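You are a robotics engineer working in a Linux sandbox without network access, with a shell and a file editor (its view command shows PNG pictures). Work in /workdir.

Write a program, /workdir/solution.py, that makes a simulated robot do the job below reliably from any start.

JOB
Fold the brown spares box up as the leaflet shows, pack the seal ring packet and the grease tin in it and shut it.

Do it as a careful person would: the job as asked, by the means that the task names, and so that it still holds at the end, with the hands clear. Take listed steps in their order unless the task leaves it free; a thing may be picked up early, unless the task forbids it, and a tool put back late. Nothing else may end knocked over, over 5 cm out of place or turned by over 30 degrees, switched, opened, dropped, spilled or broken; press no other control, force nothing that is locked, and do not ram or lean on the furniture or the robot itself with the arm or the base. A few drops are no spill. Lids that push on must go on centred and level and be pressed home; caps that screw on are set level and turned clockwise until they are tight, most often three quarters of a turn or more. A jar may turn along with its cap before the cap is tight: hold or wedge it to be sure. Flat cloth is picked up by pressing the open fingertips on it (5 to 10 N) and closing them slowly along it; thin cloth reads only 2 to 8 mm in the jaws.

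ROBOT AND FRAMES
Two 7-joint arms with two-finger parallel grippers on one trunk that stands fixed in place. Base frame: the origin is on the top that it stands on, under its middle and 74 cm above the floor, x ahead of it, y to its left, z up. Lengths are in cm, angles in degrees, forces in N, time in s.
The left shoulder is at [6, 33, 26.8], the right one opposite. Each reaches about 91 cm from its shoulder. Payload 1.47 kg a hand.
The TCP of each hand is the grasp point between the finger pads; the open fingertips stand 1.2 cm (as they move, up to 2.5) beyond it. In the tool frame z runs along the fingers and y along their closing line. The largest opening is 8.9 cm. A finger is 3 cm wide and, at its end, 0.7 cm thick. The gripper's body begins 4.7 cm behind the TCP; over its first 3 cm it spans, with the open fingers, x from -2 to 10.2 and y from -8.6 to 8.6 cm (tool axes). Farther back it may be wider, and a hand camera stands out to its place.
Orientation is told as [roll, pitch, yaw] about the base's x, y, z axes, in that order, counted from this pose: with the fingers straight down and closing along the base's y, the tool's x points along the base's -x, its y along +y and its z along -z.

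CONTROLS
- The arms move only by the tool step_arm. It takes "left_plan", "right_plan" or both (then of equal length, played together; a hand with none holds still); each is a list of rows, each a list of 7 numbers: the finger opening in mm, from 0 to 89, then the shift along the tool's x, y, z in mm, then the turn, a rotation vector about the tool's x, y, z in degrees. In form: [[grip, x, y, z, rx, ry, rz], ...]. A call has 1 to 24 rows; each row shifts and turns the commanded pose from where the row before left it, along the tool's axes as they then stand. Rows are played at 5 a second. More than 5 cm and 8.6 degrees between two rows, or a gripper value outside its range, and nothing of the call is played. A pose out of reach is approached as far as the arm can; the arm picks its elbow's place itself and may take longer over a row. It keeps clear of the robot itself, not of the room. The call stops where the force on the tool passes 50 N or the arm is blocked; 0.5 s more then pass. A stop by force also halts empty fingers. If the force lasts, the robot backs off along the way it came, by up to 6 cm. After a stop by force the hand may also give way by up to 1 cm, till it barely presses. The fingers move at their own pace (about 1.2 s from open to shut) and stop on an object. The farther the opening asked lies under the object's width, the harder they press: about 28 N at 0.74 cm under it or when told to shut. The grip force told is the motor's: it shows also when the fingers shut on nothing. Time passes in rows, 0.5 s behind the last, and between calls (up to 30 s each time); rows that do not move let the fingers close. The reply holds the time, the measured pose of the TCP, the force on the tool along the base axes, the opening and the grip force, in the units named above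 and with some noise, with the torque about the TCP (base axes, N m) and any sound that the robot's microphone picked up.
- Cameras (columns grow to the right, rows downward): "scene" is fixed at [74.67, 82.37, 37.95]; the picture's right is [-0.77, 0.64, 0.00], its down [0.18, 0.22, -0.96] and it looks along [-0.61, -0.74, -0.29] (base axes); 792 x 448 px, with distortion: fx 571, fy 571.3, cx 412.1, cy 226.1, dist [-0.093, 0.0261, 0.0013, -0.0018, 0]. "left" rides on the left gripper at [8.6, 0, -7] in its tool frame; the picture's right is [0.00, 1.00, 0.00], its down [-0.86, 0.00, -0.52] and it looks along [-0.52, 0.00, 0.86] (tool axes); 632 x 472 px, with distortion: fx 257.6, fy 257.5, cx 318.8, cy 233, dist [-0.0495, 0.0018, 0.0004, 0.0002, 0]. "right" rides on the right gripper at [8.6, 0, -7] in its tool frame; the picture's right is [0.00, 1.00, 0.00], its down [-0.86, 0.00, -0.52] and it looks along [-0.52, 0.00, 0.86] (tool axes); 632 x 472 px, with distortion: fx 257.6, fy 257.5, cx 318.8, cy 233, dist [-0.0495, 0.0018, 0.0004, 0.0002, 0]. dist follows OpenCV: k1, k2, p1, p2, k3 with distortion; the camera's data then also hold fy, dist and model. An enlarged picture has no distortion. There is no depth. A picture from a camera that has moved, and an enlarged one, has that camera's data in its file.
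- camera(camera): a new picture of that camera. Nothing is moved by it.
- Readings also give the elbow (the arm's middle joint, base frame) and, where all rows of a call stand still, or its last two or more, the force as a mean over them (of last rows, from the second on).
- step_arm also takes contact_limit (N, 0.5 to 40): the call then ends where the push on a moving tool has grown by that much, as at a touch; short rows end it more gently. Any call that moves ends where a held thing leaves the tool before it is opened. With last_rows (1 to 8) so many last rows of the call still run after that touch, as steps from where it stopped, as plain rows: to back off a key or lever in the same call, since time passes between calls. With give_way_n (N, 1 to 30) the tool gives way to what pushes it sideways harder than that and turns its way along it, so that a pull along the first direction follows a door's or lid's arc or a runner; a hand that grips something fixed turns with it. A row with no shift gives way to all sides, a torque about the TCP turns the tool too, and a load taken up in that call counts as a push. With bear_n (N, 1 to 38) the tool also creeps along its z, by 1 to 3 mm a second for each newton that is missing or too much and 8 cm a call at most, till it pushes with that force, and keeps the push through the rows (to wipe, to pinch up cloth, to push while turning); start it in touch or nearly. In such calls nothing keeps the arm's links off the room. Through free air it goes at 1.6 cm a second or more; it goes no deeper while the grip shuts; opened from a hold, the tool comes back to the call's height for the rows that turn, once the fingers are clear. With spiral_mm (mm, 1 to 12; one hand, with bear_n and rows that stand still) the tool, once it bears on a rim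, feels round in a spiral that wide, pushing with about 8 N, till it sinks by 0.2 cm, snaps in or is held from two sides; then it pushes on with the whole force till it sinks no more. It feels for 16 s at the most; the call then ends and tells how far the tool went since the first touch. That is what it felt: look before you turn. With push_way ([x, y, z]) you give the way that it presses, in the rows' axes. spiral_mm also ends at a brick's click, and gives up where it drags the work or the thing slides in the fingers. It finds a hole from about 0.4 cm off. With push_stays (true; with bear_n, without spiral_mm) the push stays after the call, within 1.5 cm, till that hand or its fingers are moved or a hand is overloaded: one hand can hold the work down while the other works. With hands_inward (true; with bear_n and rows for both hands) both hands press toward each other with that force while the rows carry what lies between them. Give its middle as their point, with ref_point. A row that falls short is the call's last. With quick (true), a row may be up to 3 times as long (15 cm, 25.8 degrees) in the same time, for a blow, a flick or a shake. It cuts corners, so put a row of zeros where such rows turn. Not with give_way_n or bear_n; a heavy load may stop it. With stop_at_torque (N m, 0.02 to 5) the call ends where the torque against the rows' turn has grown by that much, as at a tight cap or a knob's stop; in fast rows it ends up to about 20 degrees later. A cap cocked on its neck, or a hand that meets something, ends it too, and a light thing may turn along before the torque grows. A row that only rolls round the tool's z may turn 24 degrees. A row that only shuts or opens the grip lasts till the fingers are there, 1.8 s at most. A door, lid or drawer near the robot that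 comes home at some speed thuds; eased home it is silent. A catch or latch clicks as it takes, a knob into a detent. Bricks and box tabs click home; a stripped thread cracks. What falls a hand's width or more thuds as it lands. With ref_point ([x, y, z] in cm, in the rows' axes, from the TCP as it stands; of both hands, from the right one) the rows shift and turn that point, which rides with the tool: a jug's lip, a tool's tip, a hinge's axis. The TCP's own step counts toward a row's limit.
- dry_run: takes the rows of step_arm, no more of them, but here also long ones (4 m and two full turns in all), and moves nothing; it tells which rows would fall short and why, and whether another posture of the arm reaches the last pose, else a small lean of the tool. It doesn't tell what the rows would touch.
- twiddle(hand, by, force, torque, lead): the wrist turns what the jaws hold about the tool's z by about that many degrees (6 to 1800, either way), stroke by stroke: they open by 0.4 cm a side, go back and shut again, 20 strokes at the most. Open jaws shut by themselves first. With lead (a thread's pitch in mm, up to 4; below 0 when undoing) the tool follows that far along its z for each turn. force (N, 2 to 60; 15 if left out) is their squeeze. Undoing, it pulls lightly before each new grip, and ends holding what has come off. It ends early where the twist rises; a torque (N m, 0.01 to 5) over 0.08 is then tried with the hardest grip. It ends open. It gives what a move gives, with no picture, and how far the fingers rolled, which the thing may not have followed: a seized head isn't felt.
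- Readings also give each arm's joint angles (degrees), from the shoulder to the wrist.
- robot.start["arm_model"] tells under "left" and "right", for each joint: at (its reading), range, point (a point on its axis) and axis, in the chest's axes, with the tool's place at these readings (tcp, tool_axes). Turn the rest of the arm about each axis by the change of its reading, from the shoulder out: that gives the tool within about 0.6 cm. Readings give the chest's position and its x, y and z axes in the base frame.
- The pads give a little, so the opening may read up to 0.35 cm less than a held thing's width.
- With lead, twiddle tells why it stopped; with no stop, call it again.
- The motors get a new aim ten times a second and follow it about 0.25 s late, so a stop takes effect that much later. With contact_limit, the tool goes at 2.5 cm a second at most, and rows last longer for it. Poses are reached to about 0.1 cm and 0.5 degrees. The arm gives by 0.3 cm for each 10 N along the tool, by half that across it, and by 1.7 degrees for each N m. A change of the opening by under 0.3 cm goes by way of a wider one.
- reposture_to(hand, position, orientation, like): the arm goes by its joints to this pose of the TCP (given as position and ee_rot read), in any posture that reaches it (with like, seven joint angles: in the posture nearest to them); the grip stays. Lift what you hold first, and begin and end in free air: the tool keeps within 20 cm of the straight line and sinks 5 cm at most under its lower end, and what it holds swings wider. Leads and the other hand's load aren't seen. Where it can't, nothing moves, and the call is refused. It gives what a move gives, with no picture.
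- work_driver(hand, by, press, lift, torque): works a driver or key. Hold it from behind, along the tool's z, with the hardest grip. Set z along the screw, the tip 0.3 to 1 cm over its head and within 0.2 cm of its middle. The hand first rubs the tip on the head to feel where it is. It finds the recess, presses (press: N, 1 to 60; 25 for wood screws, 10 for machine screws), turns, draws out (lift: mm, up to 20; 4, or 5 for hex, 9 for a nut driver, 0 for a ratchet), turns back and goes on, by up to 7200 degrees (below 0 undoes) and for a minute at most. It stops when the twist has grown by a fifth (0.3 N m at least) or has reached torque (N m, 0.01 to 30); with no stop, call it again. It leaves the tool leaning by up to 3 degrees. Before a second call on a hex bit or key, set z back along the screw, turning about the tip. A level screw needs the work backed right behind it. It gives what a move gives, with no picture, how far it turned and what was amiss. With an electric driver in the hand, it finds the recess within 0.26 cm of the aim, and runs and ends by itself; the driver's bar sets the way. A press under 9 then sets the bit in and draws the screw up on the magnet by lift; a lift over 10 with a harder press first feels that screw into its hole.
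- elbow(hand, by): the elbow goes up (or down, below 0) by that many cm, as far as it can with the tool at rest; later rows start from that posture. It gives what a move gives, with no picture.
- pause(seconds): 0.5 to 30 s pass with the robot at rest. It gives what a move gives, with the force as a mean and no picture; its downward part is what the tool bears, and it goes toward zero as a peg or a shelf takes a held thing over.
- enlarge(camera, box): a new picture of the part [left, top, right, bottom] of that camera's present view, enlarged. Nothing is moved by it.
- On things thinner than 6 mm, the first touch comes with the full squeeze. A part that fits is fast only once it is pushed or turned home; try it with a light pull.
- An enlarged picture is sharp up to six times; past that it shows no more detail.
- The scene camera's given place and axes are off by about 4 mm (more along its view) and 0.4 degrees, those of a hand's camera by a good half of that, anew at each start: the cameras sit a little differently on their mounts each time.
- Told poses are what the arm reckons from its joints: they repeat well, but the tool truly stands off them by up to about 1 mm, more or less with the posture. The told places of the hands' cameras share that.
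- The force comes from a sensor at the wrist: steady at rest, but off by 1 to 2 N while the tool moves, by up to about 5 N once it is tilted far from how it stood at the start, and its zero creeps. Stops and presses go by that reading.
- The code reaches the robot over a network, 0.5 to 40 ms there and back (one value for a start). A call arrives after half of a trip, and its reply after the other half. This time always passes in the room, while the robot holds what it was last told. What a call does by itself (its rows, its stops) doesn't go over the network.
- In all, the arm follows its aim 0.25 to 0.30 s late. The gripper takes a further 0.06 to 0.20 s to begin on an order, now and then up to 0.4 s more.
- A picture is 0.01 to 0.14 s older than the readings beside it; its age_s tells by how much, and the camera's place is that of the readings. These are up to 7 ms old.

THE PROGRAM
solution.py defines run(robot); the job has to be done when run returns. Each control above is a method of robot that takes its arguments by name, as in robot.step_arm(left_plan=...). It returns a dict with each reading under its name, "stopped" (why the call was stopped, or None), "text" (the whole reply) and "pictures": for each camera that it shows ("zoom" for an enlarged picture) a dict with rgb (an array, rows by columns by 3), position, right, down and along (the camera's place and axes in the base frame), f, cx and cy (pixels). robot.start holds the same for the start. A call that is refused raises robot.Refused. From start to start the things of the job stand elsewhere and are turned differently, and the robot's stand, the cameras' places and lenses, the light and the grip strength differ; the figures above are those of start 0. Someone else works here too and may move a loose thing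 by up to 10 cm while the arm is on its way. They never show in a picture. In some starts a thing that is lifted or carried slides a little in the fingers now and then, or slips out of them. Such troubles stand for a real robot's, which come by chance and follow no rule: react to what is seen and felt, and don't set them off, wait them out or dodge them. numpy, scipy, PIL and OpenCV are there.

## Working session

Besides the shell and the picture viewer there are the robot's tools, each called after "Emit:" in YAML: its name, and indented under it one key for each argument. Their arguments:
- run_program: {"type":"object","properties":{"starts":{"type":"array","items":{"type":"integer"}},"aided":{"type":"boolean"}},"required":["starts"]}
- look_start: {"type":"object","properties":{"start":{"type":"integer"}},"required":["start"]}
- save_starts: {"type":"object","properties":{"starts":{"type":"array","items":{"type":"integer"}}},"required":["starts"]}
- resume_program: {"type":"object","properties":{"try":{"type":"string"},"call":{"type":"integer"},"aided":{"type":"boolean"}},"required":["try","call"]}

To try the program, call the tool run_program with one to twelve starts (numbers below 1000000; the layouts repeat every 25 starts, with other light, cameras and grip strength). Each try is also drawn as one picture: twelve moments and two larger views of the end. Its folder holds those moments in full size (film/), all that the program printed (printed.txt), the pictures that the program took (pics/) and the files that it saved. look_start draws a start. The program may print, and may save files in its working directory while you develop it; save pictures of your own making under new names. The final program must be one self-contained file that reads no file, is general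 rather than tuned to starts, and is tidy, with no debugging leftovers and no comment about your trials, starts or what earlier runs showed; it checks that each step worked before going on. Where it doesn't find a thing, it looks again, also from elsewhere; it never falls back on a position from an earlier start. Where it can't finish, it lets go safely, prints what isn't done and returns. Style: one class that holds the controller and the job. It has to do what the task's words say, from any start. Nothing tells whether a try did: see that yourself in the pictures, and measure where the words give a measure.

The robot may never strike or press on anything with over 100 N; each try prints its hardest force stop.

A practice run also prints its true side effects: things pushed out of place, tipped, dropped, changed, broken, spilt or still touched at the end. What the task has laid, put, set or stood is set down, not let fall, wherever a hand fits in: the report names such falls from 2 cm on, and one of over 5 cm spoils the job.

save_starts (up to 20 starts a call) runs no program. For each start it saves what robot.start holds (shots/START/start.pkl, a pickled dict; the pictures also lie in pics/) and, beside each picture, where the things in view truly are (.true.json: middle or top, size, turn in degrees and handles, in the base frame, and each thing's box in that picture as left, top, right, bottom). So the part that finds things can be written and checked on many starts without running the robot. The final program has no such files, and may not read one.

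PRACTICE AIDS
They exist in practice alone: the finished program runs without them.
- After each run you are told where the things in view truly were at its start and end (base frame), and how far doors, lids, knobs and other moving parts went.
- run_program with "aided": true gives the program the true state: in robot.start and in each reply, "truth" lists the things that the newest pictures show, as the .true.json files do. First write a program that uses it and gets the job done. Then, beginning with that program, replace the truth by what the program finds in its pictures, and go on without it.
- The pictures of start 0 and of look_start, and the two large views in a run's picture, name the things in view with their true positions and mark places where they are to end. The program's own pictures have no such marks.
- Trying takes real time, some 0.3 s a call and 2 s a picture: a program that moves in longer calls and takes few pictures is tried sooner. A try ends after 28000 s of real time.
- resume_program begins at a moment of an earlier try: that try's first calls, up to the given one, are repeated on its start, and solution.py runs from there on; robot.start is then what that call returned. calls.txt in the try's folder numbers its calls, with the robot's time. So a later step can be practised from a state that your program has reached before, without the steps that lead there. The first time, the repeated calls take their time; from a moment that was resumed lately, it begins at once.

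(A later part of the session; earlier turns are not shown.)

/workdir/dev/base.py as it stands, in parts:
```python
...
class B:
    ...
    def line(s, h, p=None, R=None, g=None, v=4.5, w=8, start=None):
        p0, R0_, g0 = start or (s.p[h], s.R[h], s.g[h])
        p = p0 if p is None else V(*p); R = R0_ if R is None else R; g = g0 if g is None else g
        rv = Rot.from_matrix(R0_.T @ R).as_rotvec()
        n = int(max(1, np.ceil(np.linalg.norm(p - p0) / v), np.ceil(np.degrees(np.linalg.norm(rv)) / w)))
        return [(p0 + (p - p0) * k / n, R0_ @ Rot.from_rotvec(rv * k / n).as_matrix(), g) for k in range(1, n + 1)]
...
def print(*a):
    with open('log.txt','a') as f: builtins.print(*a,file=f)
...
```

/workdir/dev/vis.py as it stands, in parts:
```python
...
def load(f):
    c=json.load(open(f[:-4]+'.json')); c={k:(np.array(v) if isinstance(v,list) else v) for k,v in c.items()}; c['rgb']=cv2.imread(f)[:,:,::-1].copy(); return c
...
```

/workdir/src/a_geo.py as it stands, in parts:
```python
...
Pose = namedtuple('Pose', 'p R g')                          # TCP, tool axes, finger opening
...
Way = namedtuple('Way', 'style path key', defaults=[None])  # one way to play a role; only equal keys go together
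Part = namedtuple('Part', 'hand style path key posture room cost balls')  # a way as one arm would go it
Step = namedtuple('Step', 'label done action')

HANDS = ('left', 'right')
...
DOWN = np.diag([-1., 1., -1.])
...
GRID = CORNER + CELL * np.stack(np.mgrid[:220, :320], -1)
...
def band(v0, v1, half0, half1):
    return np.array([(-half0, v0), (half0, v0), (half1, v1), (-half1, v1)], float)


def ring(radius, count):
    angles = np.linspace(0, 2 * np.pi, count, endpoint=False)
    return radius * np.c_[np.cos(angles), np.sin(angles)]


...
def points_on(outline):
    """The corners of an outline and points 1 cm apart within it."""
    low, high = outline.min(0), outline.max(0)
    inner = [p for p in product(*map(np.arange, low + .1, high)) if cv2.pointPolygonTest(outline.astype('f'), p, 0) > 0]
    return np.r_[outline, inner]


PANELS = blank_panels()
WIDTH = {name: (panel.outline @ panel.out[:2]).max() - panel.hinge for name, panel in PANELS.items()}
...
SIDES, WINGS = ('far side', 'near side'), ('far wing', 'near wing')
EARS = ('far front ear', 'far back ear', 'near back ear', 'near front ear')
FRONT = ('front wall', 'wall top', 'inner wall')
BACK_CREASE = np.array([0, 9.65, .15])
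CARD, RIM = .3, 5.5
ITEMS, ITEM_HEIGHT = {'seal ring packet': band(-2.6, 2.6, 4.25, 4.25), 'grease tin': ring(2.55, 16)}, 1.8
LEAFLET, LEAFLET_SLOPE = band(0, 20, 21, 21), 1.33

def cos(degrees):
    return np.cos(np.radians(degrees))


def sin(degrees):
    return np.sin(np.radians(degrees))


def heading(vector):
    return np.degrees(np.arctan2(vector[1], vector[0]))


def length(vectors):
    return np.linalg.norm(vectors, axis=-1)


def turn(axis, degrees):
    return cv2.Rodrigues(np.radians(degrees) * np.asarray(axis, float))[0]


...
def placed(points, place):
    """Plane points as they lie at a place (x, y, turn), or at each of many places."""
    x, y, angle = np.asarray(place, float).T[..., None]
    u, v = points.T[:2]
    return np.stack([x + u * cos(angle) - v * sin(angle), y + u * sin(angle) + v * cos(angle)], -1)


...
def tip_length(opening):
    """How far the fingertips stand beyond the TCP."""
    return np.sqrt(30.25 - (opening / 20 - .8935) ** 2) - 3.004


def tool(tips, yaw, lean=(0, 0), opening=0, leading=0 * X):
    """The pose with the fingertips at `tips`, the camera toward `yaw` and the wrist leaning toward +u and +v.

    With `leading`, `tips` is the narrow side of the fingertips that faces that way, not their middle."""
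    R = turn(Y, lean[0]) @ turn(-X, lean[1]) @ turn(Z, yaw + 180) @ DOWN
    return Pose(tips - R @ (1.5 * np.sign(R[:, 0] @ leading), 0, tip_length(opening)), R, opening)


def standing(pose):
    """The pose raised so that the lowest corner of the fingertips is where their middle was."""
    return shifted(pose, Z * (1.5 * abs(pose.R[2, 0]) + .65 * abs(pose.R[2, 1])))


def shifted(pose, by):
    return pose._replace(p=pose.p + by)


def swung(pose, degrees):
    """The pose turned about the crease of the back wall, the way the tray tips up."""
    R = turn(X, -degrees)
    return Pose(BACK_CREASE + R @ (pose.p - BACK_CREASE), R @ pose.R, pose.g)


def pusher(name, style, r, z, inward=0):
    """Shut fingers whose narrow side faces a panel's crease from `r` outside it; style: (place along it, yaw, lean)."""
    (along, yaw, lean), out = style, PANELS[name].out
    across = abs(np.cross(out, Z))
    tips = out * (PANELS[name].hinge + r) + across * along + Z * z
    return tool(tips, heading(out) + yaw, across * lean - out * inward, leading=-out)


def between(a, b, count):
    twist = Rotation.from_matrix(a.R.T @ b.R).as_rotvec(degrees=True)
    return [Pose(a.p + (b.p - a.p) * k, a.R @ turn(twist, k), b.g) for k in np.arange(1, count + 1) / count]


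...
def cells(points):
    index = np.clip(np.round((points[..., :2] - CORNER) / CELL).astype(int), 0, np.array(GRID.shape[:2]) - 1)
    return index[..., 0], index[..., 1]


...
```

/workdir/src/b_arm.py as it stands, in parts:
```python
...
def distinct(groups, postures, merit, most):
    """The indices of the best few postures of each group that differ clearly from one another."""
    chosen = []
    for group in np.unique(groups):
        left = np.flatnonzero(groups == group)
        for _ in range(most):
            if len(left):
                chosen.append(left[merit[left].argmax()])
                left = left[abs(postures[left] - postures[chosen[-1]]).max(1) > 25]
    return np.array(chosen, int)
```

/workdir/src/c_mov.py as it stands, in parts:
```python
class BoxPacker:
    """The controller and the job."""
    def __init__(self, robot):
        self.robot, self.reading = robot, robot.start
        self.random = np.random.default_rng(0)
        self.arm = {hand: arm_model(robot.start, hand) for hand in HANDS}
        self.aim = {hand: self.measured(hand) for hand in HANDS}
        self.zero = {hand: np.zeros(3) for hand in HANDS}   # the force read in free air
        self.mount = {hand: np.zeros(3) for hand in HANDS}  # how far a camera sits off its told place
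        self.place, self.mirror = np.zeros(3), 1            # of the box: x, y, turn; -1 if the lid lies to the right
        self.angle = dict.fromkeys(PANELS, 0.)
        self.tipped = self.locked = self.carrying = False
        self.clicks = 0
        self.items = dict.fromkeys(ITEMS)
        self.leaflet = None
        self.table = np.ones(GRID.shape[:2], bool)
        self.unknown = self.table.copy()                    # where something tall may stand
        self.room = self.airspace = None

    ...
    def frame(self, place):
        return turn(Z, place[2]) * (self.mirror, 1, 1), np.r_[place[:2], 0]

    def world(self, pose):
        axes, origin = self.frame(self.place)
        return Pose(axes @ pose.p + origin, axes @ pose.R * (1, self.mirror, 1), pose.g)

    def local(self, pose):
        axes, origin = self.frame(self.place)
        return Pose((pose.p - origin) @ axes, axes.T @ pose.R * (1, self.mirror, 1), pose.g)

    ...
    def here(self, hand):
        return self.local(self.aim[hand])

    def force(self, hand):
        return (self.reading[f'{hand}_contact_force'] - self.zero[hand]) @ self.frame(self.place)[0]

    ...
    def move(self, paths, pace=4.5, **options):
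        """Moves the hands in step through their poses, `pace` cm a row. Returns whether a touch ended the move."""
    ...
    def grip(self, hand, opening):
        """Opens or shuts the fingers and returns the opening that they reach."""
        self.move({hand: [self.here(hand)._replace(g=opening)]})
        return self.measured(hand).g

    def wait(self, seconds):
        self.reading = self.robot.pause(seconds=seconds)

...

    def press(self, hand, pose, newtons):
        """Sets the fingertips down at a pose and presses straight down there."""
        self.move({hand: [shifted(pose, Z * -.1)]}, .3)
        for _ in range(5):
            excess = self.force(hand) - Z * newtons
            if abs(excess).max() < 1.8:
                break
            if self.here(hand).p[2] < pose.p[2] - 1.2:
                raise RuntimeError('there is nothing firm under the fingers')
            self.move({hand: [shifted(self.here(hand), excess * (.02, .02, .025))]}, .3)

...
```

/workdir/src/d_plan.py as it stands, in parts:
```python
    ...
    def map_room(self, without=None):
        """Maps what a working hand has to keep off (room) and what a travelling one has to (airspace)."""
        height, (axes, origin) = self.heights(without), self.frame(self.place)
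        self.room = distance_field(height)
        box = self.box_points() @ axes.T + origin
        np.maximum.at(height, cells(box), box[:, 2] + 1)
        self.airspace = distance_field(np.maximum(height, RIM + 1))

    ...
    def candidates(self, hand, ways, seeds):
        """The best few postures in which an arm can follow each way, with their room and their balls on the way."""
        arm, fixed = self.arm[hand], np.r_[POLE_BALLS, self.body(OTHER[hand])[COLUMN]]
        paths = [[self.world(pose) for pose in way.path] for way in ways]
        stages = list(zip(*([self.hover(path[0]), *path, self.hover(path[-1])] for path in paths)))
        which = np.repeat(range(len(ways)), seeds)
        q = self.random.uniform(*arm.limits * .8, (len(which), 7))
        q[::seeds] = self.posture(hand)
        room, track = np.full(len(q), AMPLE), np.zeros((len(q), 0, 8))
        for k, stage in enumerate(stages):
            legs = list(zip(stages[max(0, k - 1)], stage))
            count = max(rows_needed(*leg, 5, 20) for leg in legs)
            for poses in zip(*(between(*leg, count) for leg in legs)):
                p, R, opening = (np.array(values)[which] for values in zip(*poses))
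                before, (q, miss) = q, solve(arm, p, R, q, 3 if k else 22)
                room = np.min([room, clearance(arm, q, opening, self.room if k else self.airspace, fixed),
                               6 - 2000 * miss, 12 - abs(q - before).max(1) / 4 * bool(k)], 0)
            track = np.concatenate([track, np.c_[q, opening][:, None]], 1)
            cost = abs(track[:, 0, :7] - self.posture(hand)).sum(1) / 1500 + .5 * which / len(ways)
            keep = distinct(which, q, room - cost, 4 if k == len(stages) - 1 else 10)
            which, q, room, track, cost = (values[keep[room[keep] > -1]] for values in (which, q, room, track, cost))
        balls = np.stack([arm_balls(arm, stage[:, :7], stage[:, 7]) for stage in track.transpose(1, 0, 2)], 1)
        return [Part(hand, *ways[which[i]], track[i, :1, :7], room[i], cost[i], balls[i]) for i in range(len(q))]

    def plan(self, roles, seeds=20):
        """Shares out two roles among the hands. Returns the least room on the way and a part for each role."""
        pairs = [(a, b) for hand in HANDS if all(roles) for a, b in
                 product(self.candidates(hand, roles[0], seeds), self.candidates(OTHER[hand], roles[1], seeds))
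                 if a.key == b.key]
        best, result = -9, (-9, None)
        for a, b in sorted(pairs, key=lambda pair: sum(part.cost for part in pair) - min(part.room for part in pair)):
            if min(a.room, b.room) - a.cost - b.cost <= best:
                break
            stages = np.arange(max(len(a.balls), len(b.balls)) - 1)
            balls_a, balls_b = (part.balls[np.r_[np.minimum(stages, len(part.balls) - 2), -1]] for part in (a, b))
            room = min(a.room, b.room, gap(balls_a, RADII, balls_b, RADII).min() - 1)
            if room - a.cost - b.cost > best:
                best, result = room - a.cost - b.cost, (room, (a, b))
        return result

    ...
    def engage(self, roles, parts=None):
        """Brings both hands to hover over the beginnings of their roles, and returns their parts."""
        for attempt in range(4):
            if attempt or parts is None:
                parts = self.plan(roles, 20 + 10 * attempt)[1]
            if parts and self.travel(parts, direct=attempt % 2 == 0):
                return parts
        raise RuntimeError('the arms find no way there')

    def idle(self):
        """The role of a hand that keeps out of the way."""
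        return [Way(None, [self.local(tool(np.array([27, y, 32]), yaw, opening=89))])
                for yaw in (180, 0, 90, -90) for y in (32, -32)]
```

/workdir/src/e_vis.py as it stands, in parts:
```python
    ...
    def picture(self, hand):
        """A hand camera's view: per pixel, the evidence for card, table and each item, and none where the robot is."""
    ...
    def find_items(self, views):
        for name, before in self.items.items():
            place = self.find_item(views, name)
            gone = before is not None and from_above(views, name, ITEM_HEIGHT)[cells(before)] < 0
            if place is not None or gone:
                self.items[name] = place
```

```bash
cd /workdir; cat > src/f_fold.py <<'EOF'
    # ---- Folding ----
    # Each action first yields the ways in which its two roles can be played. It is resumed with the parts chosen, once
    # the hands stand just above their first poses.

    def holders(self, middle):
        """The role of pressing the box down near a point of its middle line."""
        spots = (0, 3, 0, 10), (0, 5, 0, 10), (0, 3, 15, 10), (2, 3, 25, 0), (0, 3, 0, 20), (-2, 4, -10, 10)
        poses = [standing(tool(np.array([u, middle + e * v, CARD]), yaw, (lean_u, e * lean_v)))
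                 for u, v, lean_u, lean_v in spots for e in (1, -1) for yaw in (e * 90, 0 if u >= 0 else 180)]
        return [Way(None, [pose]) for pose in poses if self.over_table(pose)]

    def over_table(self, pose):
        tips = self.world(shifted(pose, pose.R[:, 2] * tip_length(pose.g))).p
        return self.table[cells(tips[:2] + ring(2, 4))].all()

    def pinch(self, part):
        self.move({part.hand: part.path[:1]})
        if not 1.2 < self.grip(part.hand, 0) < 8:
            raise RuntimeError('the fingers missed the card')

    def squeeze(self, names):
        """Presses two opposite edges toward each other and upward, so that their creases begin to fold."""
        width = WIDTH[names[0]]
        parts = yield [[Way(style, [pusher(name, style, width + .8, 0, 6), pusher(name, style, 2.5, 3, 6)], style[0])
                        for style in pusher_styles(name)] for name in names]
        for part in parts:
            self.move({part.hand: part.path[:1]}, .3)
            self.nudge({part.hand: -Z}, 3, 40, .2)
        self.move({part.hand: [pusher(name, part.style, width - .4, -.1, 6)] for name, part in zip(names, parts)}, .3)
        radius = width - .4 - self.nudge({part.hand: -PANELS[name].out for name, part in zip(names, parts)}, 23, 17, 1.8)
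        self.move({part.hand: [pusher(name, part.style, (radius + a / 110) * cos(a), (radius + a / 110) * sin(a) - .1, 6)
                               for a in np.linspace(4, 46, 12)] for name, part in zip(names, parts)})
        self.move({part.hand: [pusher(name, part.style, width + 1, 3)] for name, part in zip(names, parts)}, .6)
        self.angle.update(dict.fromkeys(names, 20))

    def raise_pair(self, names):
        """Pushes two opposite panels upright, each while the other hand keeps the box from sliding."""
        width = WIDTH[names[0]]
        parts = yield [[Way(style, [pusher(name, style, width + .9, 0), pusher(name, style, 0, 3)], style[0])
                        for style in pusher_styles(name)] for name in names]
        self.move({part.hand: [part.path[0], pusher(name, part.style, width * cos(self.angle[name]), 0)]
                   for name, part in zip(names, parts)}, .4)
        for name, part in sorted(zip(names, parts), key=lambda pair: -self.angle[pair[0]]):
            first = np.clip(self.angle[name], 14, 60)
            arc = [(width * cos(a) - np.interp(a, (20, 50, 90), (1.2, .8, -.1)), max(0, width * sin(a) - 1.2))
                   for a in np.linspace(first, 90, 14)]
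            self.move({part.hand: [pusher(name, part.style, r, z) for r, z in arc + [(.15, .1)]]}, .6)
        self.move({part.hand: [pusher(name, part.style, width, .3)] for name, part in zip(names, parts)}, 1)
        self.angle.update(dict.fromkeys(names, 48))

    def overfold(self, name, angle):
        """Bends a raised panel well past upright, so that it springs back to about upright."""
        radius = WIDTH[name] * .755

        def path(style):
            approach = [pusher(name, style, r, z) for r, z in ((5.5, 1.5), (3, 2), (1.2, radius - .6))]
            return approach + bending(name, style, radius, angle)

        part, holder = yield [[Way(style, path(style)[::3]) for style in pusher_styles(name)],
                              self.holders(24.5 * (name in WINGS))]
        self.press(holder.hand, holder.path[0], 17)
        self.crease(part.hand, path(part.style), 6)
        self.angle[name] = .6 * angle - 2

    def crease(self, hand, path, seconds):
        """Bends a panel along a path, holds it so that the crease sets, and eases off again."""
        self.move({hand: path}, 1)
        self.wait(seconds)
        loaded = self.force(hand)
        self.move({hand: path[:-9:-1]})
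        self.wait(.5)
        if length(loaded - self.force(hand)) < .25:
            raise RuntimeError('no card was felt')

    def fold_ear(self, name, angle):
        """Sweeps an ear round its upright crease into the box."""
        s, e = np.sign(PANELS[name].outline[0])

        def pose(yaw, a):
            reach = 1.5 * abs(cos(s * e * a - yaw)) + abs(sin(s * e * a - yaw))
            tips = s * (9.25 - 4.3 * sin(a) + reach * cos(a)), e * (9.3 + 4.3 * cos(a) + reach * sin(a)), 1.4
            return tool(np.array(tips), yaw, (s * np.interp(a, (0, 60, 150), (6, 5, 0)), 0))

        sweep = np.linspace(-35, angle, 13)
        part, holder = yield [[Way(yaw, [pose(yaw, a) for a in sweep[::3]]) for yaw in range(0, 360, 45)], self.holders(0)]
        self.press(holder.hand, holder.path[0], 13)
        self.crease(part.hand, [pose(part.style, a) for a in sweep], 3)
        self.angle[name] = .6 * angle - 4

    def raise_end(self, name, width, part, holder):
        """Turns up an end of the blank: one hand lifts the box a little, and lowers it as the other pushes on the edge."""
        self.pinch(holder)
        grasp = self.here(holder.hand)
        self.move({holder.hand: [shifted(grasp, 2 * Z)], part.hand: part.path[:1]}, 1)
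        self.move({part.hand: [pusher(name, part.style[0], width, .15)]}, .4)
        if self.nudge({part.hand: -PANELS[name].out}, 5.5, 9, 1.6) > 1.5:
            raise RuntimeError('the edge of the card was not felt')
        arc = [pusher(name, part.style[0], width * cos(a) - np.interp(a, (30, 90), (.6, 0)),
                      width * sin(a) + np.interp(a, (0, 25), (.2, -1.4))) for a in range(5, 91, 5)]
        self.move({part.hand: arc, holder.hand: [shifted(grasp, z * Z) for z in np.linspace(1.6, 0, 5)]})

    def roll_front(self):
        """Raises the front wall, rolls it over the ears and pinches the inner wall down against it."""
        def over(style):
            return [pusher('front wall', (np.interp(a, (90, 180), (style[0], 0)), *style[1:]), 4.3 * cos(a),
                           RIM + 4.3 * sin(a)) for a in range(100, 181, 10)]

        def jaws(yaw, inside, opening, z):
            return tool(np.array([0, inside - 9.8 - opening / 20, z]), yaw, opening=opening)

        ways = [Way((style, yaw), [pusher('front wall', style, 12.2, .15), over(style)[-1], over(style)[-1],
                                   jaws(yaw, 4, 0, 5.6), jaws(yaw, 4, 60, 5.6), jaws(yaw, .5, 0, .7)], np.sign(style[0]))
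                for style in product((5, -5), (0, 180), [0]) for yaw in (0, 180)]
        grasps = [Way(None, [grasp, grasp, shifted(grasp, (0, 8, 10))], np.sign(grasp.p[0]))
                  for grasp in pinches(9.5, (4, 6, 2), (0, 15))]
        part, holder = yield [ways, grasps]
        hand, (style, yaw) = part.hand, part.style
        self.raise_end('front wall', 11.2, part, holder)
        self.angle.update(dict.fromkeys(FRONT, 45))
        self.move({hand: over(style)})
        self.grip(holder.hand, 30)
        self.move({holder.hand: [shifted(holder.path[0], 6 * Z), holder.path[-1]]})
        self.move({hand: [jaws(yaw, 4, opening, 5.6) for opening in range(0, 61, 6)]})
        self.clicks = 0
        for stage in (3.8, 55, 4.2), (3.4, 39, 3.2), (3.4, 35, 2), (3, 35, .7), (2, 20, .7), (.5, 0, .7):
            self.move({hand: [jaws(yaw, *stage)]}, .4)
        if not 5 < self.grip(hand, 0) < 13:
            raise RuntimeError('the front wall is not doubled up')
        self.wait(2)
        self.angle.update(dict.fromkeys(SIDES + FRONT + EARS[::3], 90))

    def lock_front(self):
        """Presses on the rolled wall till both its tabs have clicked into the base."""
        ways = [Way(yaw, [tool(np.array([u, -9.2, 5.9]), yaw) for u in (0, -4, 4)]) for yaw in (0, 180, 90, -90)]
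        part, _ = yield [ways, self.idle()]
        for pose in filter(self.over_table, part.path):
            self.move({part.hand: [shifted(pose, Z * .6), pose]}, .5)
            self.nudge({part.hand: -Z}, 15, 30, 1.2)
            self.move({part.hand: [shifted(pose, Z * .6)]}, .5)
            if self.clicks >= 2:
                break
        self.locked = self.clicks > 0

    def raise_back(self):
        """Folds the back wall up square to the base, by holding it down and tipping the tray up against it."""
        def pose(yaw, a, depth=0):
            corner = BACK_CREASE + turn(X, -a) @ (0, depth - 19.45, 3.2)
            return tool(corner + Z * max(0, 3 * sin(a - 75)), yaw, (0, -15), leading=Y)

        ways = [Way(yaw, [pose(yaw, 0, -1.2), pose(yaw, 45), pose(yaw, 90), pose(yaw, 30, -3)]) for yaw in (-90, 90)]
        holders = [Way(None, [standing(tool(np.array([0, 12.4, CARD]), yaw, (0, lean)))])
                   for lean in (25, 30) for yaw in (90, 0, 180)]
        part, holder = yield [ways, holders]
        self.press(holder.hand, holder.path[0], 16)
        depth, path = 0, []
        for a in np.linspace(0, 90, 13):
            self.move({part.hand: [pose(part.style, a, depth)]}, 1)
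            depth += self.nudge({part.hand: turn(X, -a) @ Y}, 5, 1 / (cos(a) ** 2 / 12 + sin(a) ** 2 / 45), .4)
            path.append(self.here(part.hand))
            if depth > 2:
                raise RuntimeError('the tray does not follow')
        self.wait(6)
        self.move({part.hand: path[:3:-1] + part.path[-1:]}, 1.5)
        self.angle['back wall'], self.tipped = 38, True

    def fold_flap(self):
        """Folds the flap to a little short of square: it then bears on the front wall and keeps the lid shut."""
        width = WIDTH['flap']
        ways = [Way([style], [pusher('flap', style, width + 1, .15), bending('flap', style, 3.3, 135)[-1]],
                    np.sign(style[0])) for lean in (0, 15, -15) for style in product((5, -5, 3, -3), (0, 180), [lean])]
        part, holder = yield [ways, [Way(None, [grasp], np.sign(grasp.p[0]))
                                     for grasp in pinches(8.65, (24, 22, 20.5), (0, -15))]]
        if self.angle['flap'] < 25:
            self.raise_end('flap', width, part, holder)
        else:
            self.pinch(holder)
        approach = pusher('flap', part.style[0], 2, 2)
        self.crease(part.hand, [approach] + bending('flap', part.style[0], 3.3, 135), 4)
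        self.angle['flap'] = 77

    def shut(self):
        """Swings the lid over while the other hand backs the box, then guides the flap in behind the front wall."""
        def ridge(style, a):
            return pusher('back wall', style, 23.8 * cos(a) + .15, 23.8 * sin(a) - 2.8)

        def lid(style, a, r):
            return pusher('back wall', style, .15 * sin(a) - r * cos(a), RIM + r * sin(a) + .15 * cos(a))

        def guide(yaw, v, z):
            return tool(np.array([0, v, z]), yaw, (0, -20), leading=Y)

        first = np.clip(self.angle['back wall'] + self.angle['lid'] * .77, 10, 90)
        ways = [Way(style, [shifted(ridge(style, first), Y * 2.5), ridge(style, 90), lid(style, 50, 15.5), lid(style, 10, 6)])
                for style in product((0, 4, -4), (0, 180), [0])]
        guides = [Way(yaw, [guide(yaw, -11, 4.3), guide(yaw, -9.9, 4.3), guide(yaw, -9.9, 4.3), guide(yaw, -8, 6.9),
                            guide(yaw, -16, 9)]) for yaw in (-90, 90)]
        part, backer = yield [ways, guides]
        style, yaw = part.style, backer.style
        self.move({backer.hand: backer.path[:2], part.hand: part.path[:1]})
        self.move({part.hand: [ridge(style, a) for a in np.linspace(first, 90, 14)]
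                   + [lid(style, a, np.interp(a, (22, 50), (6, 15.5))) for a in np.linspace(85, 22, 16)]}, 1.5)
        self.angle.update({'back wall': 55, 'lid': 35})
        self.move({backer.hand: [guide(yaw, -12.5, 4.3), guide(yaw, -12.5, 6.9), guide(yaw, -8, 6.9)]}, .6)
        self.move({part.hand: [lid(style, 8, 6)]}, .15)
        self.move({backer.hand: [guide(yaw, -10, 7), backer.path[-1]]}, 1)
        self.move({part.hand: [lid(style, 1, 6)]}, .15)
        if self.force(part.hand)[2] > 12:
            raise RuntimeError('the lid does not go down')
        self.move({part.hand: [lid(style, 0, 16)]}, .8)
        self.nudge({part.hand: -Z}, 3.5, 12, .6)
        self.wait(6)
        self.angle.update({'back wall': 89, 'lid': 91, 'flap': 89})

EOF
python3 - <<'EOF'
s=open('/workdir/src/a_geo.py').read()
s=s.replace('''def between(a, b, count):''','''def pusher_styles(name):
    places = (26, 28.5, 23.5) if name in WINGS else (0, 4, -4, 7.5, -7.5)
    return [(along, yaw, lean) for lean in (0, 15, -15) for along in places for yaw in (0, 180)]


def bending(name, style, radius, angle):
    """The poses in which a corner of the fingertips bends an upright panel on to `angle`."""
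    return [pusher(name, style, radius * cos(a) - .15 * sin(a), radius * sin(a) + .15) for a in np.linspace(90, angle, 7)]


def pinches(u, places, leans):
    """Poses with the open fingers astride the far or the near one of two upright panels."""
    return [tool(np.array([s * u, v, 1.3]), yaw, (0, lean), 30)
            for s in (1, -1) for lean in leans for v in places for yaw in (90, -90)]


def between(a, b, count):''')
open('/workdir/src/a_geo.py','w').write(s)
s=open('/workdir/src/c_mov.py').read()
s=s.replace('''    def press(self, hand''','''    def nudge(self, ways, newtons, stiffness, most):
        """Steps hands along their ways till they push with this force, or have gone `most`. Returns how far they went."""
        went = 0
        for _ in range(6):
            missing = newtons + np.mean([self.force(hand) @ way for hand, way in ways.items()])
            if abs(missing) < 1 or went >= most:
                break
            step = min(missing / stiffness, most - went)
            self.move({hand: [shifted(self.here(hand), way * step)] for hand, way in ways.items()}, .3)
            went += step
        return went

    def press(self, hand''')
open('/workdir/src/c_mov.py','w').write(s)
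EOF
python3 - <<'EOF'
import json,glob
for k in range(25):
    T={}
    for f in glob.glob('/workdir/shots/%d/pics/*.true.json'%k):
        for x in json.load(open(f))['things']: T[x['name']]=x
    g=lambda n:(T[n]['centre'][:2]+[int(T[n]['yaw'])]) if n in T else None
    print(k,g('brown spares box'),'P',g('seal ring packet'),'T',(g('grease tin') or [0])[:2],'L',g('leaflet'),[(n[:6],T[n]['centre'][:2]) for n in T if 'binder' in n or 'pen' in n])
EOF
```

```text
0 [18.3, 13.9, 12] P [23.2, -24.3, -33] T [13.3, -19.0] L None []
1 [18.6, 12.5, -19] P [23.1, -23.0, -156] T [8.8, -22.2] L None []
2 [18.3, 0.0, -6] P [27.5, -30.2, -175] T [17.6, -32.4] L None []
3 [17.4, 13.3, -10] P [20.2, -15.1, -133] T [8.2, -23.6] L None []
4 [19.2, 9.2, -2] P [29.8, -21.8, -98] T [4.2, -14.0] L None []
5 [15.9, -1.7, -175] P [17.2, 27.0, 19] T [28.0, 26.2] L [42.9, -25.5, -99] [('marker', [45.0, 34.0])]
6 [23.1, 5.9, 38] P [24.7, -33.9, -33] T [16.7, -20.0] L None []
7 [13.4, 16.4, 2] P [13.9, -13.6, 168] T [14.7, -22.1] L None []
8 [17.2, 16.4, 7] P [10.9, -20.2, -171] T [3.7, -10.4] L None []
9 [21.0, -11.8, -174] P [3.9, 12.1, 53] T [15.0, 18.3] L [47.5, -8.3, -89] [('marker', [45.0, 34.0])]
10 [23.7, 7.5, 1] P [24.5, -26.1, 120] T [11.6, -23.1] L None []
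11 [17.1, -8.4, -177] P [4.1, 18.0, -76] T [16.7, 26.1] L [43.8, -10.6, -93] [('marker', [45.0, 34.0])]
12 [17.0, 12.5, 12] P [23.8, -17.8, -8] T [0] L None []
13 [16.5, -7.0, 173] P [2.6, 21.1, 29] T [0] L [43.6, -19.4, -95] [('marker', [45.0, 34.0])]
14 [19.7, 12.4, -8] P [22.8, -27.3, -96] T [15.0, -13.9] L None []
15 [11.2, -15.7, 2] P [18.9, -43.7, 54] T [7.6, -53.0] L None [('marker', [-25.0, -64.0])]
16 [20.1, -8.2, 175] P [7.4, 17.1, 114] T [33.3, 19.6] L [50.0, -9.5, -89] [('marker', [45.0, 34.0])]
17 [17.0, -9.6, 180] P [-0.3, 16.5, -168] T [17.2, 25.3] L [44.1, -23.5, -94] [('marker', [45.0, 34.0])]
18 [15.2, -12.4, -177] P [2.4, 15.1, -104] T [14.4, 15.6] L [44.1, -8.8, -102] [('marker', [45.0, 34.0])]
19 [19.4, 16.8, -4] P [16.1, -20.3, 100] T [2.4, -11.1] L None []
20 [19.4, -10.0, -2] P [18.4, -51.5, 145] T [25.7, -36.9] L None [('marker', [-15.0, -54.0])]
21 [17.1, 14.6, 19] P [25.9, -12.7, 70] T [16.2, -13.8] L None []
22 [19.3, 12.2, -4] P [29.7, -17.1, -14] T [9.2, -14.9] L None []
23 [24.1, 10.0, 1] P [11.0, -23.3, -178] T [8.5, -10.2] L None []
24 [7.6, 16.8, -180] P [-0.6, 46.9, -115] T [22.7, 45.8] L [36.7, 5.4, -90] []
```

```bash
cd /workdir; cat > src/g_pack.py <<'EOF'
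    # ---- Packing ----

    def in_box_frame(self, place):
        axes, origin = self.frame(self.place)
        return np.r_[(place[:2] - origin[:2]) @ axes[:2, :2], heading(turn(Z, place[2])[:, 0] @ axes)]

    def free_spots(self, name):
        """The places in the tray that keep an item clear of the other one and of where the wings and the flap go in."""
        spots = [np.r_[placed(np.array([(7.2 - ITEMS[name].max(), aside)]), (0, 0, yaw))[0], yaw]
                 for yaw in (0, 90, 180, 270) for aside in (2, -2)]
        others = [placed(points_on(ITEMS[other]), self.in_box_frame(self.items[other])) for other in self.packed - {name}]
        gaps = [min([1.1] + [length(placed(ITEMS[name], spot)[:, None] - other).min() for other in others])
                for spot in spots]
        return [spot for spot, between_them in zip(spots, gaps) if between_them > max(gaps) - .2]

    def carry(self, name, spots):
        """Takes an item by its width and sets it down on one of the places that spots() gives."""
        def pose(place, yaw, lean, z, opening):
            grasp = tool(np.r_[place[:2] + (cos(yaw), sin(yaw)) * np.array(lean / 50), z], yaw,
                         (-lean * cos(yaw), -lean * sin(yaw)), ITEM_WIDTH)
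            return shifted(grasp, Z * 1.5 * abs(sin(lean)))._replace(g=opening)

        x, y, _ = self.items[name]
        start, front, ways = self.in_box_frame(self.items[name]), self.in_box_frame(np.array([max(x, 21), y, 0])), []
        for lean, yaw in product((0, 15, -15, 30, 42), start[2] + np.arange(0, 360, 180 if len(ITEMS[name]) == 4 else 45)):
            ends = [(spot, spot[2] + flip) for spot in spots() for flip in (0, 180) if lean * cos(flip) >= 0]
            for spot, end in sorted(ends, key=lambda end: -cos(end[1] - yaw))[:4:2]:
                ways.append(Way(None, [pose(start, yaw, lean, .3, 76), pose(start, yaw, lean, RIM + 2.5, ITEM_WIDTH),
                                       pose(front, yaw, lean, RIM + 2.5, ITEM_WIDTH),
                                       pose(spot, end, lean, RIM + 2.5, ITEM_WIDTH), pose(spot, end, lean, .6, ITEM_WIDTH)]))
        part, _ = yield [ways, self.idle()]
        hand, (*way, end) = part.hand, [pose._replace(g=0) for pose in part.path[1:]]
        self.move({hand: part.path[:1]}, .3)
        self.carrying = True
        if abs(self.grip(hand, 0) - ITEM_WIDTH) > 7:
            raise RuntimeError('the grasp failed')
        try:
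            self.move({hand: way}, 2.5)
        finally:
            self.items[name] = None
        if self.move({hand: [shifted(end, Z * .5)]}, contact_limit=5):
            print(f'The {name} touched something on its way down.')
        else:
            self.zero[hand] = np.array(self.reading[f'{hand}_contact_force'])
            self.move({hand: [shifted(end, Z * -.5)]}, .1, contact_limit=3)
        self.grip(hand, ITEM_WIDTH + 12)

    def search(self, name):
        """Looks along the table till the item is found."""
        for x, y, pitch in (24, 18, 25), (24, 40, 20), (20, 50, 30), (27, 22, -10):
            if self.items[name] is None:
                self.engage([[Way(None, [self.local(tool(np.array([x, side, 30]), yaw, (pitch, 0), 89))]) for yaw in (0, 180)]
                             for side in (y, -y)])
                self.find_items([self.picture(hand) for hand in HANDS])
        if self.items[name] is None:
            raise RuntimeError('it is nowhere to be seen')

    # ---- Moving the box ----

    def moved(self, pose, place):
        """A pose as it would stand if it went along with the box to another place."""
        (axes, origin), (new_axes, new_origin) = self.frame(self.place), self.frame(place)
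        return Pose((new_axes @ pose.p + new_origin - origin) @ axes, axes.T @ new_axes @ pose.R, pose.g)

    def drag(self, place):
        """Drags the blank some way toward a place under both hands, which slip on it about as far as it goes."""
        points = np.array([(0, -3), (0, 25)])
        share = min(1, 7 / length(placed(points, place) - placed(points, self.place)).max())
        roles = []
        for v, out in zip(points[:, 1], (-1, 1)):
            poses = [tool(np.array([u, v, CARD]), yaw) for u in (0, 4, -4, 7) for yaw in (out * 90, 0, 180)]
            shifts = [(self.moved(pose, place).p - pose.p) * share for pose in poses]
            paths = [[shifted(pose, shift * k) for k in (-.5, 1.5)] for pose, shift in zip(poses, shifts)]
            roles.append([Way(None, path) for path in paths if all(map(self.over_table, path))])
        parts = yield roles
        for part in parts:
            self.press(part.hand, part.path[0], 8)
        self.move({part.hand: [shifted(self.here(part.hand), part.path[1].p - part.path[0].p)] for part in parts}, .8)
        self.place = self.place + (place - self.place) * share

    def slide(self, place, tipped):
        """Takes the box by a side wall, slides it to a place and, unless it is to stay tipped, sets it on its base."""
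        tilts = np.linspace(self.tipped, tipped, 4) * self.angle['back wall']
        paths = [[self.moved(swung(grasp, tilt), at) for tilt, at in zip(tilts, np.linspace(self.place, place, 4))]
                 for grasp in pinches(9.3, (3, 0, 5.5), [0])]
        part, _ = yield [[Way(None, path) for path in paths], self.idle()]
        self.pinch(part)
        self.move({part.hand: [pose._replace(g=0) for pose in part.path[1:]]}, 1.2)
        self.place, self.tipped = place, tipped

EOF
python3 - <<'EOF'
s=open('/workdir/src/a_geo.py').read()
s=s.replace("R = turn(Y, lean[0]) @ turn(-X, lean[1]) @ turn(Z, yaw + 180) @ DOWN","R = turn((-lean[1], lean[0], 0), 1) @ turn(Z, yaw + 180) @ DOWN")
s=s.replace("""ITEMS, ITEM_HEIGHT = {'seal ring packet': band(-2.6, 2.6, 4.25, 4.25), 'grease tin': ring(2.55, 16)}, 1.8
""","""ITEMS = {'seal ring packet': band(-2.6, 2.6, 4.25, 4.25), 'grease tin': ring(2.55, 16)}
ITEM_HEIGHT, ITEM_WIDTH = 1.8, 51
""")
s=s.replace("Step = namedtuple('Step', 'label done action')","Step = namedtuple('Step', 'label done action item', defaults=[None])")
open('/workdir/src/a_geo.py','w').write(s)
EOF
cat > src/h_job.py <<'EOF'
    # ---- The job ----

    def folded(self, names, angle):
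        return all(self.angle[name] > angle for name in names)

    def pair_steps(self, label, names, overfold, rest):
        return [Step(f'start the creases of {label}', partial(self.folded, names, 6), partial(self.squeeze, names)),
                Step(f'raise {label}', partial(self.folded, names, 33), partial(self.raise_pair, names)),
                *(Step(f'fold the {name} upright', partial(self.folded, [name], rest), partial(self.overfold, name, overfold))
                  for name in names)]

    def steps(self):
        """The leaflet's steps, with the packing before the last one."""
        return [
            *self.pair_steps('the sides', SIDES, 130, 66),
            *(Step(f'fold the {name} in', partial(self.folded, [name], 50),
                   partial(self.fold_ear, name, 165 if 'back' in name else 145)) for name in EARS),
            Step('roll the front wall over', partial(self.folded, FRONT[:1], 72), self.roll_front),
            Step('lock the front wall', lambda: self.locked, self.lock_front),
            Step('fold the back wall up', partial(self.folded, ['back wall'], 12), self.raise_back),
            *self.pair_steps('the wings', WINGS, 161, 78),
            Step('fold the flap', partial(self.folded, ['flap'], 60), self.fold_flap),
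            Step('set the box on its base', lambda: not self.tipped, lambda: self.slide(self.place, False)),
            *(Step(f'pack the {name}', partial(self.packed.__contains__, name),
                   partial(self.carry, name, partial(self.free_spots, name)), name) for name in ITEMS),
            Step('shut the lid', lambda: self.angle['back wall'] + self.angle['lid'] > 175, self.shut)]

EOF
sed -i "s/        self.items = dict.fromkeys(ITEMS)/        self.items, self.packed = dict.fromkeys(ITEMS), set()/" src/c_mov.py
cat > dev/hz.py <<'EOF'
import glob,json,pickle,sys,time,os
os.environ['OMP_NUM_THREADS']=os.environ['OPENBLAS_NUM_THREADS']='1'
exec(''.join(open(f).read() for f in sorted(glob.glob('/workdir/src/*.py'))))
np.set_printoptions(precision=1,suppress=True,linewidth=190)
def make(k):
    T={x['name']:x for f in glob.glob('/workdir/shots/%d/pics/*.true.json'%k) for x in json.load(open(f))['things']}
    b=BoxPacker(SimpleNamespace(start=pickle.load(open('/workdir/shots/%d/start.pkl'%k,'rb'))))
    P=lambda n:np.r_[T[n]['centre'][:2],T[n]['yaw']] if n in T else np.r_[25,-30*b.mirror,0.]
    b.place=P('brown spares box'); b.mirror=np.sign(cos(b.place[2])); b.place[2]=(b.place[2]+90)%360-90
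    b.items={n:P(n) for n in ITEMS}
    if 'leaflet' in T: l=P('leaflet'); b.leaflet=np.r_[placed(np.array([[0,-10.]]),l)[0],l[2]]; far=55
    else: b.leaflet=np.r_[b.place[0]-27,b.place[1],90]; far=max(27,b.place[0]+7,*(p[0]+3 for p in b.items.values()))
    b.table=(GRID[...,0]<far); b.unknown=(GRID[...,1]*b.mirror>46)&((GRID[...,0]>28)&(far>50)|(GRID[...,0]<-5)&(GRID[...,1]>55))
    return b
AFTER={0:dict.fromkeys(SIDES,20),1:dict.fromkeys(SIDES,48),3:dict.fromkeys(SIDES,77),7:dict.fromkeys(EARS,88),8:dict.fromkeys(SIDES+FRONT,90),10:{'back wall':36},12:dict.fromkeys(WINGS,48),14:dict.fromkeys(WINGS,92),15:{'flap':77}}
def advance(b,i):
    b.angle.update(AFTER.get(i,{})); b.locked=i>=9; b.tipped=10<=i<16
    if i==17:
        n='seal ring packet'; s=b.free_spots(n)[2]; A,o=b.frame(b.place); b.items[n]=np.r_[A[:2,:2]@s[:2]+o[:2],b.place[2]+90]; b.packed.add(n)
if __name__=='__main__':
  for k in map(int,sys.argv[1:]):
    b=make(k); out=[]; t=time.time()
    for i,s in enumerate(b.steps()):
        b.map_room(s.item); out.append(b.plan(next(s.action()))[0]); advance(b,i)
    print('%2d'%k,' '.join('%4.1f'%x if x>-5 else '  --' for x in out),b.place,'%.0fs'%(time.time()-t),flush=True)
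EOF
echo "    sqz rais ovFa ovNe  eFF  eFB  eNB  eNF roll lock back  sqz rais ovFa ovNe flap  set pack  tin shut"; python3 dev/hz.py 10 0 & python3 dev/hz.py 16 5; wait
```

```text
    sqz rais ovFa ovNe  eFF  eFB  eNB  eNF roll lock back  sqz rais ovFa ovNe flap  set pack  tin shut
10  2.8  2.8  2.7  2.8  2.8  2.4  0.5 -0.6  2.5  2.8  2.2   --   --  1.2   --  1.4  3.0  2.8  1.6  0.3 [23.7  7.5  1. ] 9s
16  2.7  2.2  2.4  1.8  2.2  1.5 -0.2   --  0.9  2.8   --   --   --  0.2   --   --  1.2  2.5  2.8 -0.4 [ 20.1  -8.2 175. ] 9s
 0  2.8  2.0  2.8  2.1 -2.4  1.1   --   --  2.8  2.8   --   --   --  0.9   --  1.4 -0.3  2.8  1.1   -- [18.3 13.9 12. ] 9s
 5  1.9  1.5  2.8  1.0  1.8  1.0  0.6 -0.8 -3.0  2.8 -4.7 -3.4   -- -0.2   -- -0.4  2.7  1.5  2.4 -0.4 [ 15.9  -1.7 185. ] 9s
```

```bash
cd /workdir; cat > dev/hm.py <<'EOF'
import sys; sys.path.insert(0,'/workdir/dev')
from hz import *
b=make(10); b.items=dict.fromkeys(ITEMS); b.leaflet=None; b.table[:]=True; b.unknown[:]=False
want=list(map(int,sys.argv[1].split(','))); ys=range(-42,31,6); out=[]
for i,s in enumerate(b.steps()):
    if i in want:
        out.append(s.label)
        for x in (16,20,23):
            row=[]
            for y in ys:
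                b.place=np.array([x,y,0.]); b.map_room(); row.append(b.plan(next(s.action()))[0])
            out.append('%4d '%x+' '.join('%4.1f'%x if x>-5 else '  --' for x in row))
    if i!=17: advance(b,i)
print('     '+' '.join('%4d'%y for y in ys)); print('\n'.join(out))
EOF
python3 dev/hm.py 3,6,8,19 > /tmp/1 & python3 dev/hm.py 0,4,10,14,15 > /tmp/2; wait; cat /tmp/1 /tmp/2
```

```text
      -42  -36  -30  -24  -18  -12   -6    0    6   12   18   24   30
fold the near side upright
  16  0.5   --  0.9  1.9  2.3  2.8  1.4  1.1  2.8  2.8  1.1  2.6  1.8
  20  0.8   --  1.8  2.8  2.8  2.3  2.6  1.4  1.7  2.6  2.5  2.8  1.8
  23  0.2   --  1.6  2.8  2.8  2.2  2.2  1.5  1.9  2.8  2.8  2.8  1.6
fold the near back ear in
  16   --   --   --  1.0   --   --   -- -0.1 -0.1   --   --   --   --
  20   --   -- -0.8  2.6   --   -- -0.6  2.0  0.4   --   --   --   --
  23   --   --  1.2  2.7 -0.3   -- -0.5  0.5 -0.7   --   --   --   --
roll the front wall over
  16   --  0.3   --   --   -- -4.2  1.4 -1.7 -1.6  0.8  1.7  1.6  1.3
  20   --  0.6   --   --  0.5  0.8  1.1 -0.8  0.9  1.2  2.8  2.8  2.8
  23  0.6  2.6  0.4 -0.2  0.2  1.3 -0.1 -0.4  2.8  2.8  2.8  2.8  2.8
shut the lid
  16   --  0.9 -4.0 -0.9   --   --   --   --   -- -0.5  0.7   -- -0.5
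  20   --  0.7 -2.3  0.0   -- -0.8 -5.0   --  0.5 -0.2  2.1   -- -0.9
  23   -- -0.1  0.6  0.3  0.3   --  0.9  0.9  0.3  0.8 -0.2  0.5 -0.2
      -42  -36  -30  -24  -18  -12   -6    0    6   12   18   24   30
start the creases of the sides
  16   --   --  1.9  2.0  2.6  2.8  1.8  1.0  2.8  1.9  2.8  2.5  0.1
  20   --   --  1.8  2.8  2.8  2.8  2.8  1.4  2.8  2.8  2.8  2.8  1.8
  23   --   --  1.8  2.8  2.8  2.8  2.8  1.8  2.7  2.8  2.8  2.8  1.7
fold the far front ear in
  16 -0.6 -0.3 -0.5  0.5  1.6  1.2  0.7  0.7  1.6 -0.8 -0.8 -0.8 -2.4
  20  1.1 -0.2  2.1  1.8  2.7  2.8  2.8  2.1  1.9  0.3  0.3  0.5  1.1
  23  1.9  1.7  2.6  1.0  2.4  2.1  2.8  1.9  2.5  1.1  1.3  1.8  2.8
fold the back wall up
  16   --   --   --   --   --   -- -0.8 -2.7   --   --   --   --   --
  20  1.0 -0.3   --   -- -0.9  0.1   --  0.4  0.2 -1.3  0.1  0.9  0.2
  23  1.4  1.4  0.9  1.7   --  2.3  0.5 -0.2  0.1  1.0  2.0  2.7  2.8
fold the near wing upright
  16  2.4  1.5 -0.3   --  0.9  1.4  1.8  0.5   --   --  1.5   --   --
  20  2.8  1.7  0.3   --  1.9  1.9  2.7  0.7   --   --  2.7 -0.5   --
  23  2.8  2.0  0.7   --  2.2  2.1  2.8  0.6   -- -0.7 -0.5 -0.0   --
fold the flap
  16  1.4  1.7  0.7  1.4  1.0  0.9 -0.4  0.1 -0.4  0.4  1.4   --   --
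  20  2.8  2.8  2.8  2.8  1.0  1.9  1.0  1.0  1.0  1.4  2.8   --   --
  23  2.8  2.8  2.3  1.7  1.9  1.7  1.4  1.4  1.4  1.3  1.9   --   --
```

```bash
cd /workdir; python3 - <<'EOF'
s=open('/workdir/src/f_fold.py').read()
def rep(a,b):
    global s
    assert a in s,a
    s=s.replace(a,b)
rep('''        def pose(yaw, a):
            reach = 1.5 * abs(cos(s * e * a - yaw)) + abs(sin(s * e * a - yaw))
            tips = s * (9.25 - 4.3 * sin(a) + reach * cos(a)), e * (9.3 + 4.3 * cos(a) + reach * sin(a)), 1.4
            return tool(np.array(tips), yaw, (s * np.interp(a, (0, 60, 150), (6, 5, 0)), 0))

        sweep = np.linspace(-35, angle, 13)
        part, holder = yield [[Way(yaw, [pose(yaw, a) for a in sweep[::3]]) for yaw in range(0, 360, 45)], self.holders(0)]
''','''        def pose(style, a):
            lean, follow, yaw = style
            along, behind = np.array([-s * sin(a), e * cos(a), 0]), np.array([s * cos(a), e * sin(a), 0])
            on_ear = tool((s * 9.25, e * 9.3, 3.3) + 4.3 * along, yaw + follow * s * e * a, lean)
            return shifted(on_ear, 1.9 * on_ear.R[:, 2] + behind * (abs(behind @ on_ear.R) @ (1.5, .9, 1.9)))

        sweep = np.linspace(-27, angle, 13)
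        styles = product(((0, 0), (16, 0), (12, 14), (12, -14)), (0, .5), range(0, 360, 45))
        part, holder = yield [[Way(style, [pose(style, a) for a in sweep[::3]]) for style in styles], self.holders(0)]
''')
rep('''        spots = (0, 3, 0, 10), (0, 5, 0, 10), (0, 3, 15, 10), (2, 3, 25, 0), (0, 3, 0, 20), (-2, 4, -10, 10)
''','''        spots = ((0, 3, 0, 10), (0, 5, 0, 10), (0, 3, 15, 10), (2, 3, 25, 0), (0, 3, 0, 20), (1, 5, 20, 22),
                 (-2, 4, -10, 10))
''')
rep('''        def jaws(yaw, inside, opening, z):
            return tool(np.array([0, inside - 9.8 - opening / 20, z]), yaw, opening=opening)

        ways = [Way((style, yaw), [pusher('front wall', style, 12.2, .15), over(style)[-1], over(style)[-1],
                                   jaws(yaw, 4, 0, 5.6), jaws(yaw, 4, 60, 5.6), jaws(yaw, .5, 0, .7)], np.sign(style[0]))
                for style in product((5, -5), (0, 180), [0]) for yaw in (0, 180)]
        grasps = [Way(None, [grasp, grasp, shifted(grasp, (0, 8, 10))], np.sign(grasp.p[0]))
                  for grasp in pinches(9.5, (4, 6, 2), (0, 15))]
        part, holder = yield [ways, grasps]
        hand, (style, yaw) = part.hand, part.style
''','''        def astride(yaw, lean, inside, opening, z):
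            return standing(tool(np.array([0, inside - 9.8 - opening / 20, z]), yaw, (lean, 0), opening))

        ways = []
        for lean, along, yaw, spun in product((0, 15), (5, -5), (0, 180), (0, 180)):
            style, jaws = (along, yaw, lean), partial(astride, spun, lean)
            path = [pusher('front wall', style, 12.2, .15), *over(style)[-2:], jaws(4, 0, 5.6), jaws(4, 60, 5.6), jaws(.5, 0, .7)]
            ways.append(Way((style, jaws), path, np.sign(along)))
        grasps = [Way(None, [grasp, grasp, shifted(grasp, (3, 8, 10))], np.sign(grasp.p[0]))
                  for grasp in pinches(9.5, (4, 6, 2), (0, 15))]
        part, holder = yield [ways, grasps]
        hand, (style, jaws) = part.hand, part.style
''')
rep("jaws(yaw, 4, opening, 5.6)","jaws(4, opening, 5.6)")
rep("jaws(yaw, *stage)","jaws(*stage)")
rep('''        def pose(yaw, a, depth=0):
            corner = BACK_CREASE + turn(X, -a) @ (0, depth - 19.45, 3.2)
            return tool(corner + Z * max(0, 3 * sin(a - 75)), yaw, (0, -15), leading=Y)

        ways = [Way(yaw, [pose(yaw, 0, -1.2), pose(yaw, 45), pose(yaw, 90), pose(yaw, 30, -3)]) for yaw in (-90, 90)]
        holders = [Way(None, [standing(tool(np.array([0, 12.4, CARD]), yaw, (0, lean)))])
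                   for lean in (25, 30) for yaw in (90, 0, 180)]
''','''        def pose(style, a, depth=0):
            corner = BACK_CREASE + turn(X, -a) @ (0, depth - 19.45, 3.2)
            return tool(corner + Z * max(0, 3 * sin(a - 75)), style[1], (style[0], -15), leading=Y)

        ways = [Way(style, [pose(style, 0, -1.2), pose(style, 45), pose(style, 90), pose(style, 30, -3)])
                for style in product((0, 12, 25), (-90, 90))]
        holders = [Way(None, [standing(tool(np.array([0, 12.4, CARD]), yaw, (lean, 26)))])
                   for lean in (0, 10) for yaw in (90, 45, 135, 0)]
''')
rep('''        def guide(yaw, v, z):
            return tool(np.array([0, v, z]), yaw, (0, -20), leading=Y)
''','''        def guide(style, v, z):
            return pusher('front wall', style, -9.65 - v, z, inward=-20)
''')
rep('''        ways = [Way(style, [shifted(ridge(style, first), Y * 2.5), ridge(style, 90), lid(style, 50, 15.5), lid(style, 10, 6)])
                for style in product((0, 4, -4), (0, 180), [0])]
        guides = [Way(yaw, [guide(yaw, -11, 4.3), guide(yaw, -9.9, 4.3), guide(yaw, -9.9, 4.3), guide(yaw, -8, 6.9),
                            guide(yaw, -16, 9)]) for yaw in (-90, 90)]
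        part, backer = yield [ways, guides]
        style, yaw = part.style, backer.style
''','''        styles = [(along, yaw, lean) for lean in (0, 15, 28) for along in (0, 3) for yaw in (0, 180)]
        ways = [Way(style, [shifted(ridge(style, first), Y * 2.5), ridge(style, 90), lid(style, 50, 15.5), lid(style, 8, 6),
                            lid(style, 0, 15)]) for style in styles]
        guides = [Way(style, [guide(style, v, z) for v, z in ((-11, 4.3), (-9.9, 4.3), (-9.9, 4.3), (-8, 6.9), (-19, 9))])
                  for style in styles]
        part, backer = yield [ways, guides]
        style = part.style
''')
rep("[guide(yaw, -12.5, 4.3), guide(yaw, -12.5, 6.9), guide(yaw, -8, 6.9)]","[guide(backer.style, v, z) for v, z in ((-12, 4.3), (-12, 6.9), (-8, 6.9))]")
rep("guide(yaw, -10, 7)","guide(backer.style, -10, 7)")
rep("self.move({part.hand: [lid(style, 0, 16)]}, .8)","self.move({part.hand: part.path[-1:]}, .8)")
open('/workdir/src/f_fold.py','w').write(s)
s=open('/workdir/src/d_plan.py').read()
rep("seeds=20","seeds=36"); rep("20 + 10 * attempt","36 + 10 * attempt"); rep("4 if k == len(stages) - 1 else 10","6 if k == len(stages) - 1 else 14")
open('/workdir/src/d_plan.py','w').write(s)
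EOF
sed -i 's/max(1) > 25\]/max(1) > 18]/' src/b_arm.py
time (python3 dev/hm.py 6,8 > /tmp/1 & python3 dev/hm.py 7,10,19 > /tmp/2; wait; cat /tmp/1 /tmp/2)
```

```text
      -42  -36  -30  -24  -18  -12   -6    0    6   12   18   24   30
fold the near back ear in
  16   --   --  1.0  1.9  0.1   --  0.1  1.5  1.4 -0.6   --   --   --
  20   -- -0.3  2.8  2.8  1.0   --  2.1  2.8  2.3  0.4   --   --  0.1
  23   --  1.6  2.8  2.8  2.8  0.3  2.7  2.8  2.4  0.7   --   --  1.4
roll the front wall over
  16  2.2 -0.3  0.6  0.2 -0.4  2.0  0.4  1.8  0.9  2.7  2.7  2.8  2.4
  20  2.4  0.6  0.6 -0.9  1.8  1.0  2.8  2.5  2.8  2.8  2.5  2.8  2.8
  23  2.7  2.3  0.6  2.8  1.1  2.0  2.7  2.8  2.8  2.8  2.8  2.8  2.8
      -42  -36  -30  -24  -18  -12   -6    0    6   12   18   24   30
fold the near front ear in
  16  2.2  2.1   --   --   -- -0.8  0.9  2.4  0.5   --  0.1  1.6  1.5
  20  2.8  2.8  0.8   --   -- -0.4  2.3  2.5  2.1   --  1.0  2.8  2.6
  23  2.8  2.8  2.1   --   --  1.5  2.3  2.7  2.7  0.4  2.8  2.8  2.7
fold the back wall up
  16  1.2  1.5  1.6  1.1 -0.2  0.3  0.9 -0.1 -0.4 -0.4 -1.0  0.5 -0.3
  20  2.0  2.8  2.8  1.6  1.2  2.4  2.5  2.7  2.1  2.4  2.8  1.4  1.9
  23  2.8  2.7  2.8  2.8  2.4  2.8  2.4  2.8  2.7  2.8  2.7  2.8  2.8
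shut the lid
  16   --   --  2.8  2.2  1.3  1.6  2.4  2.2  2.8  2.8  1.9  1.2  2.1
  20   --   --  2.8  2.8  2.7  2.8  2.7  2.8  2.8  2.8  2.8  2.7  2.6
  23   --   --  2.8  2.8  2.8  2.8  2.8  2.8  2.8  2.8  2.8  2.8  2.8
real	1m18.950s
user	2m27.974s
sys	0m1.124s
```

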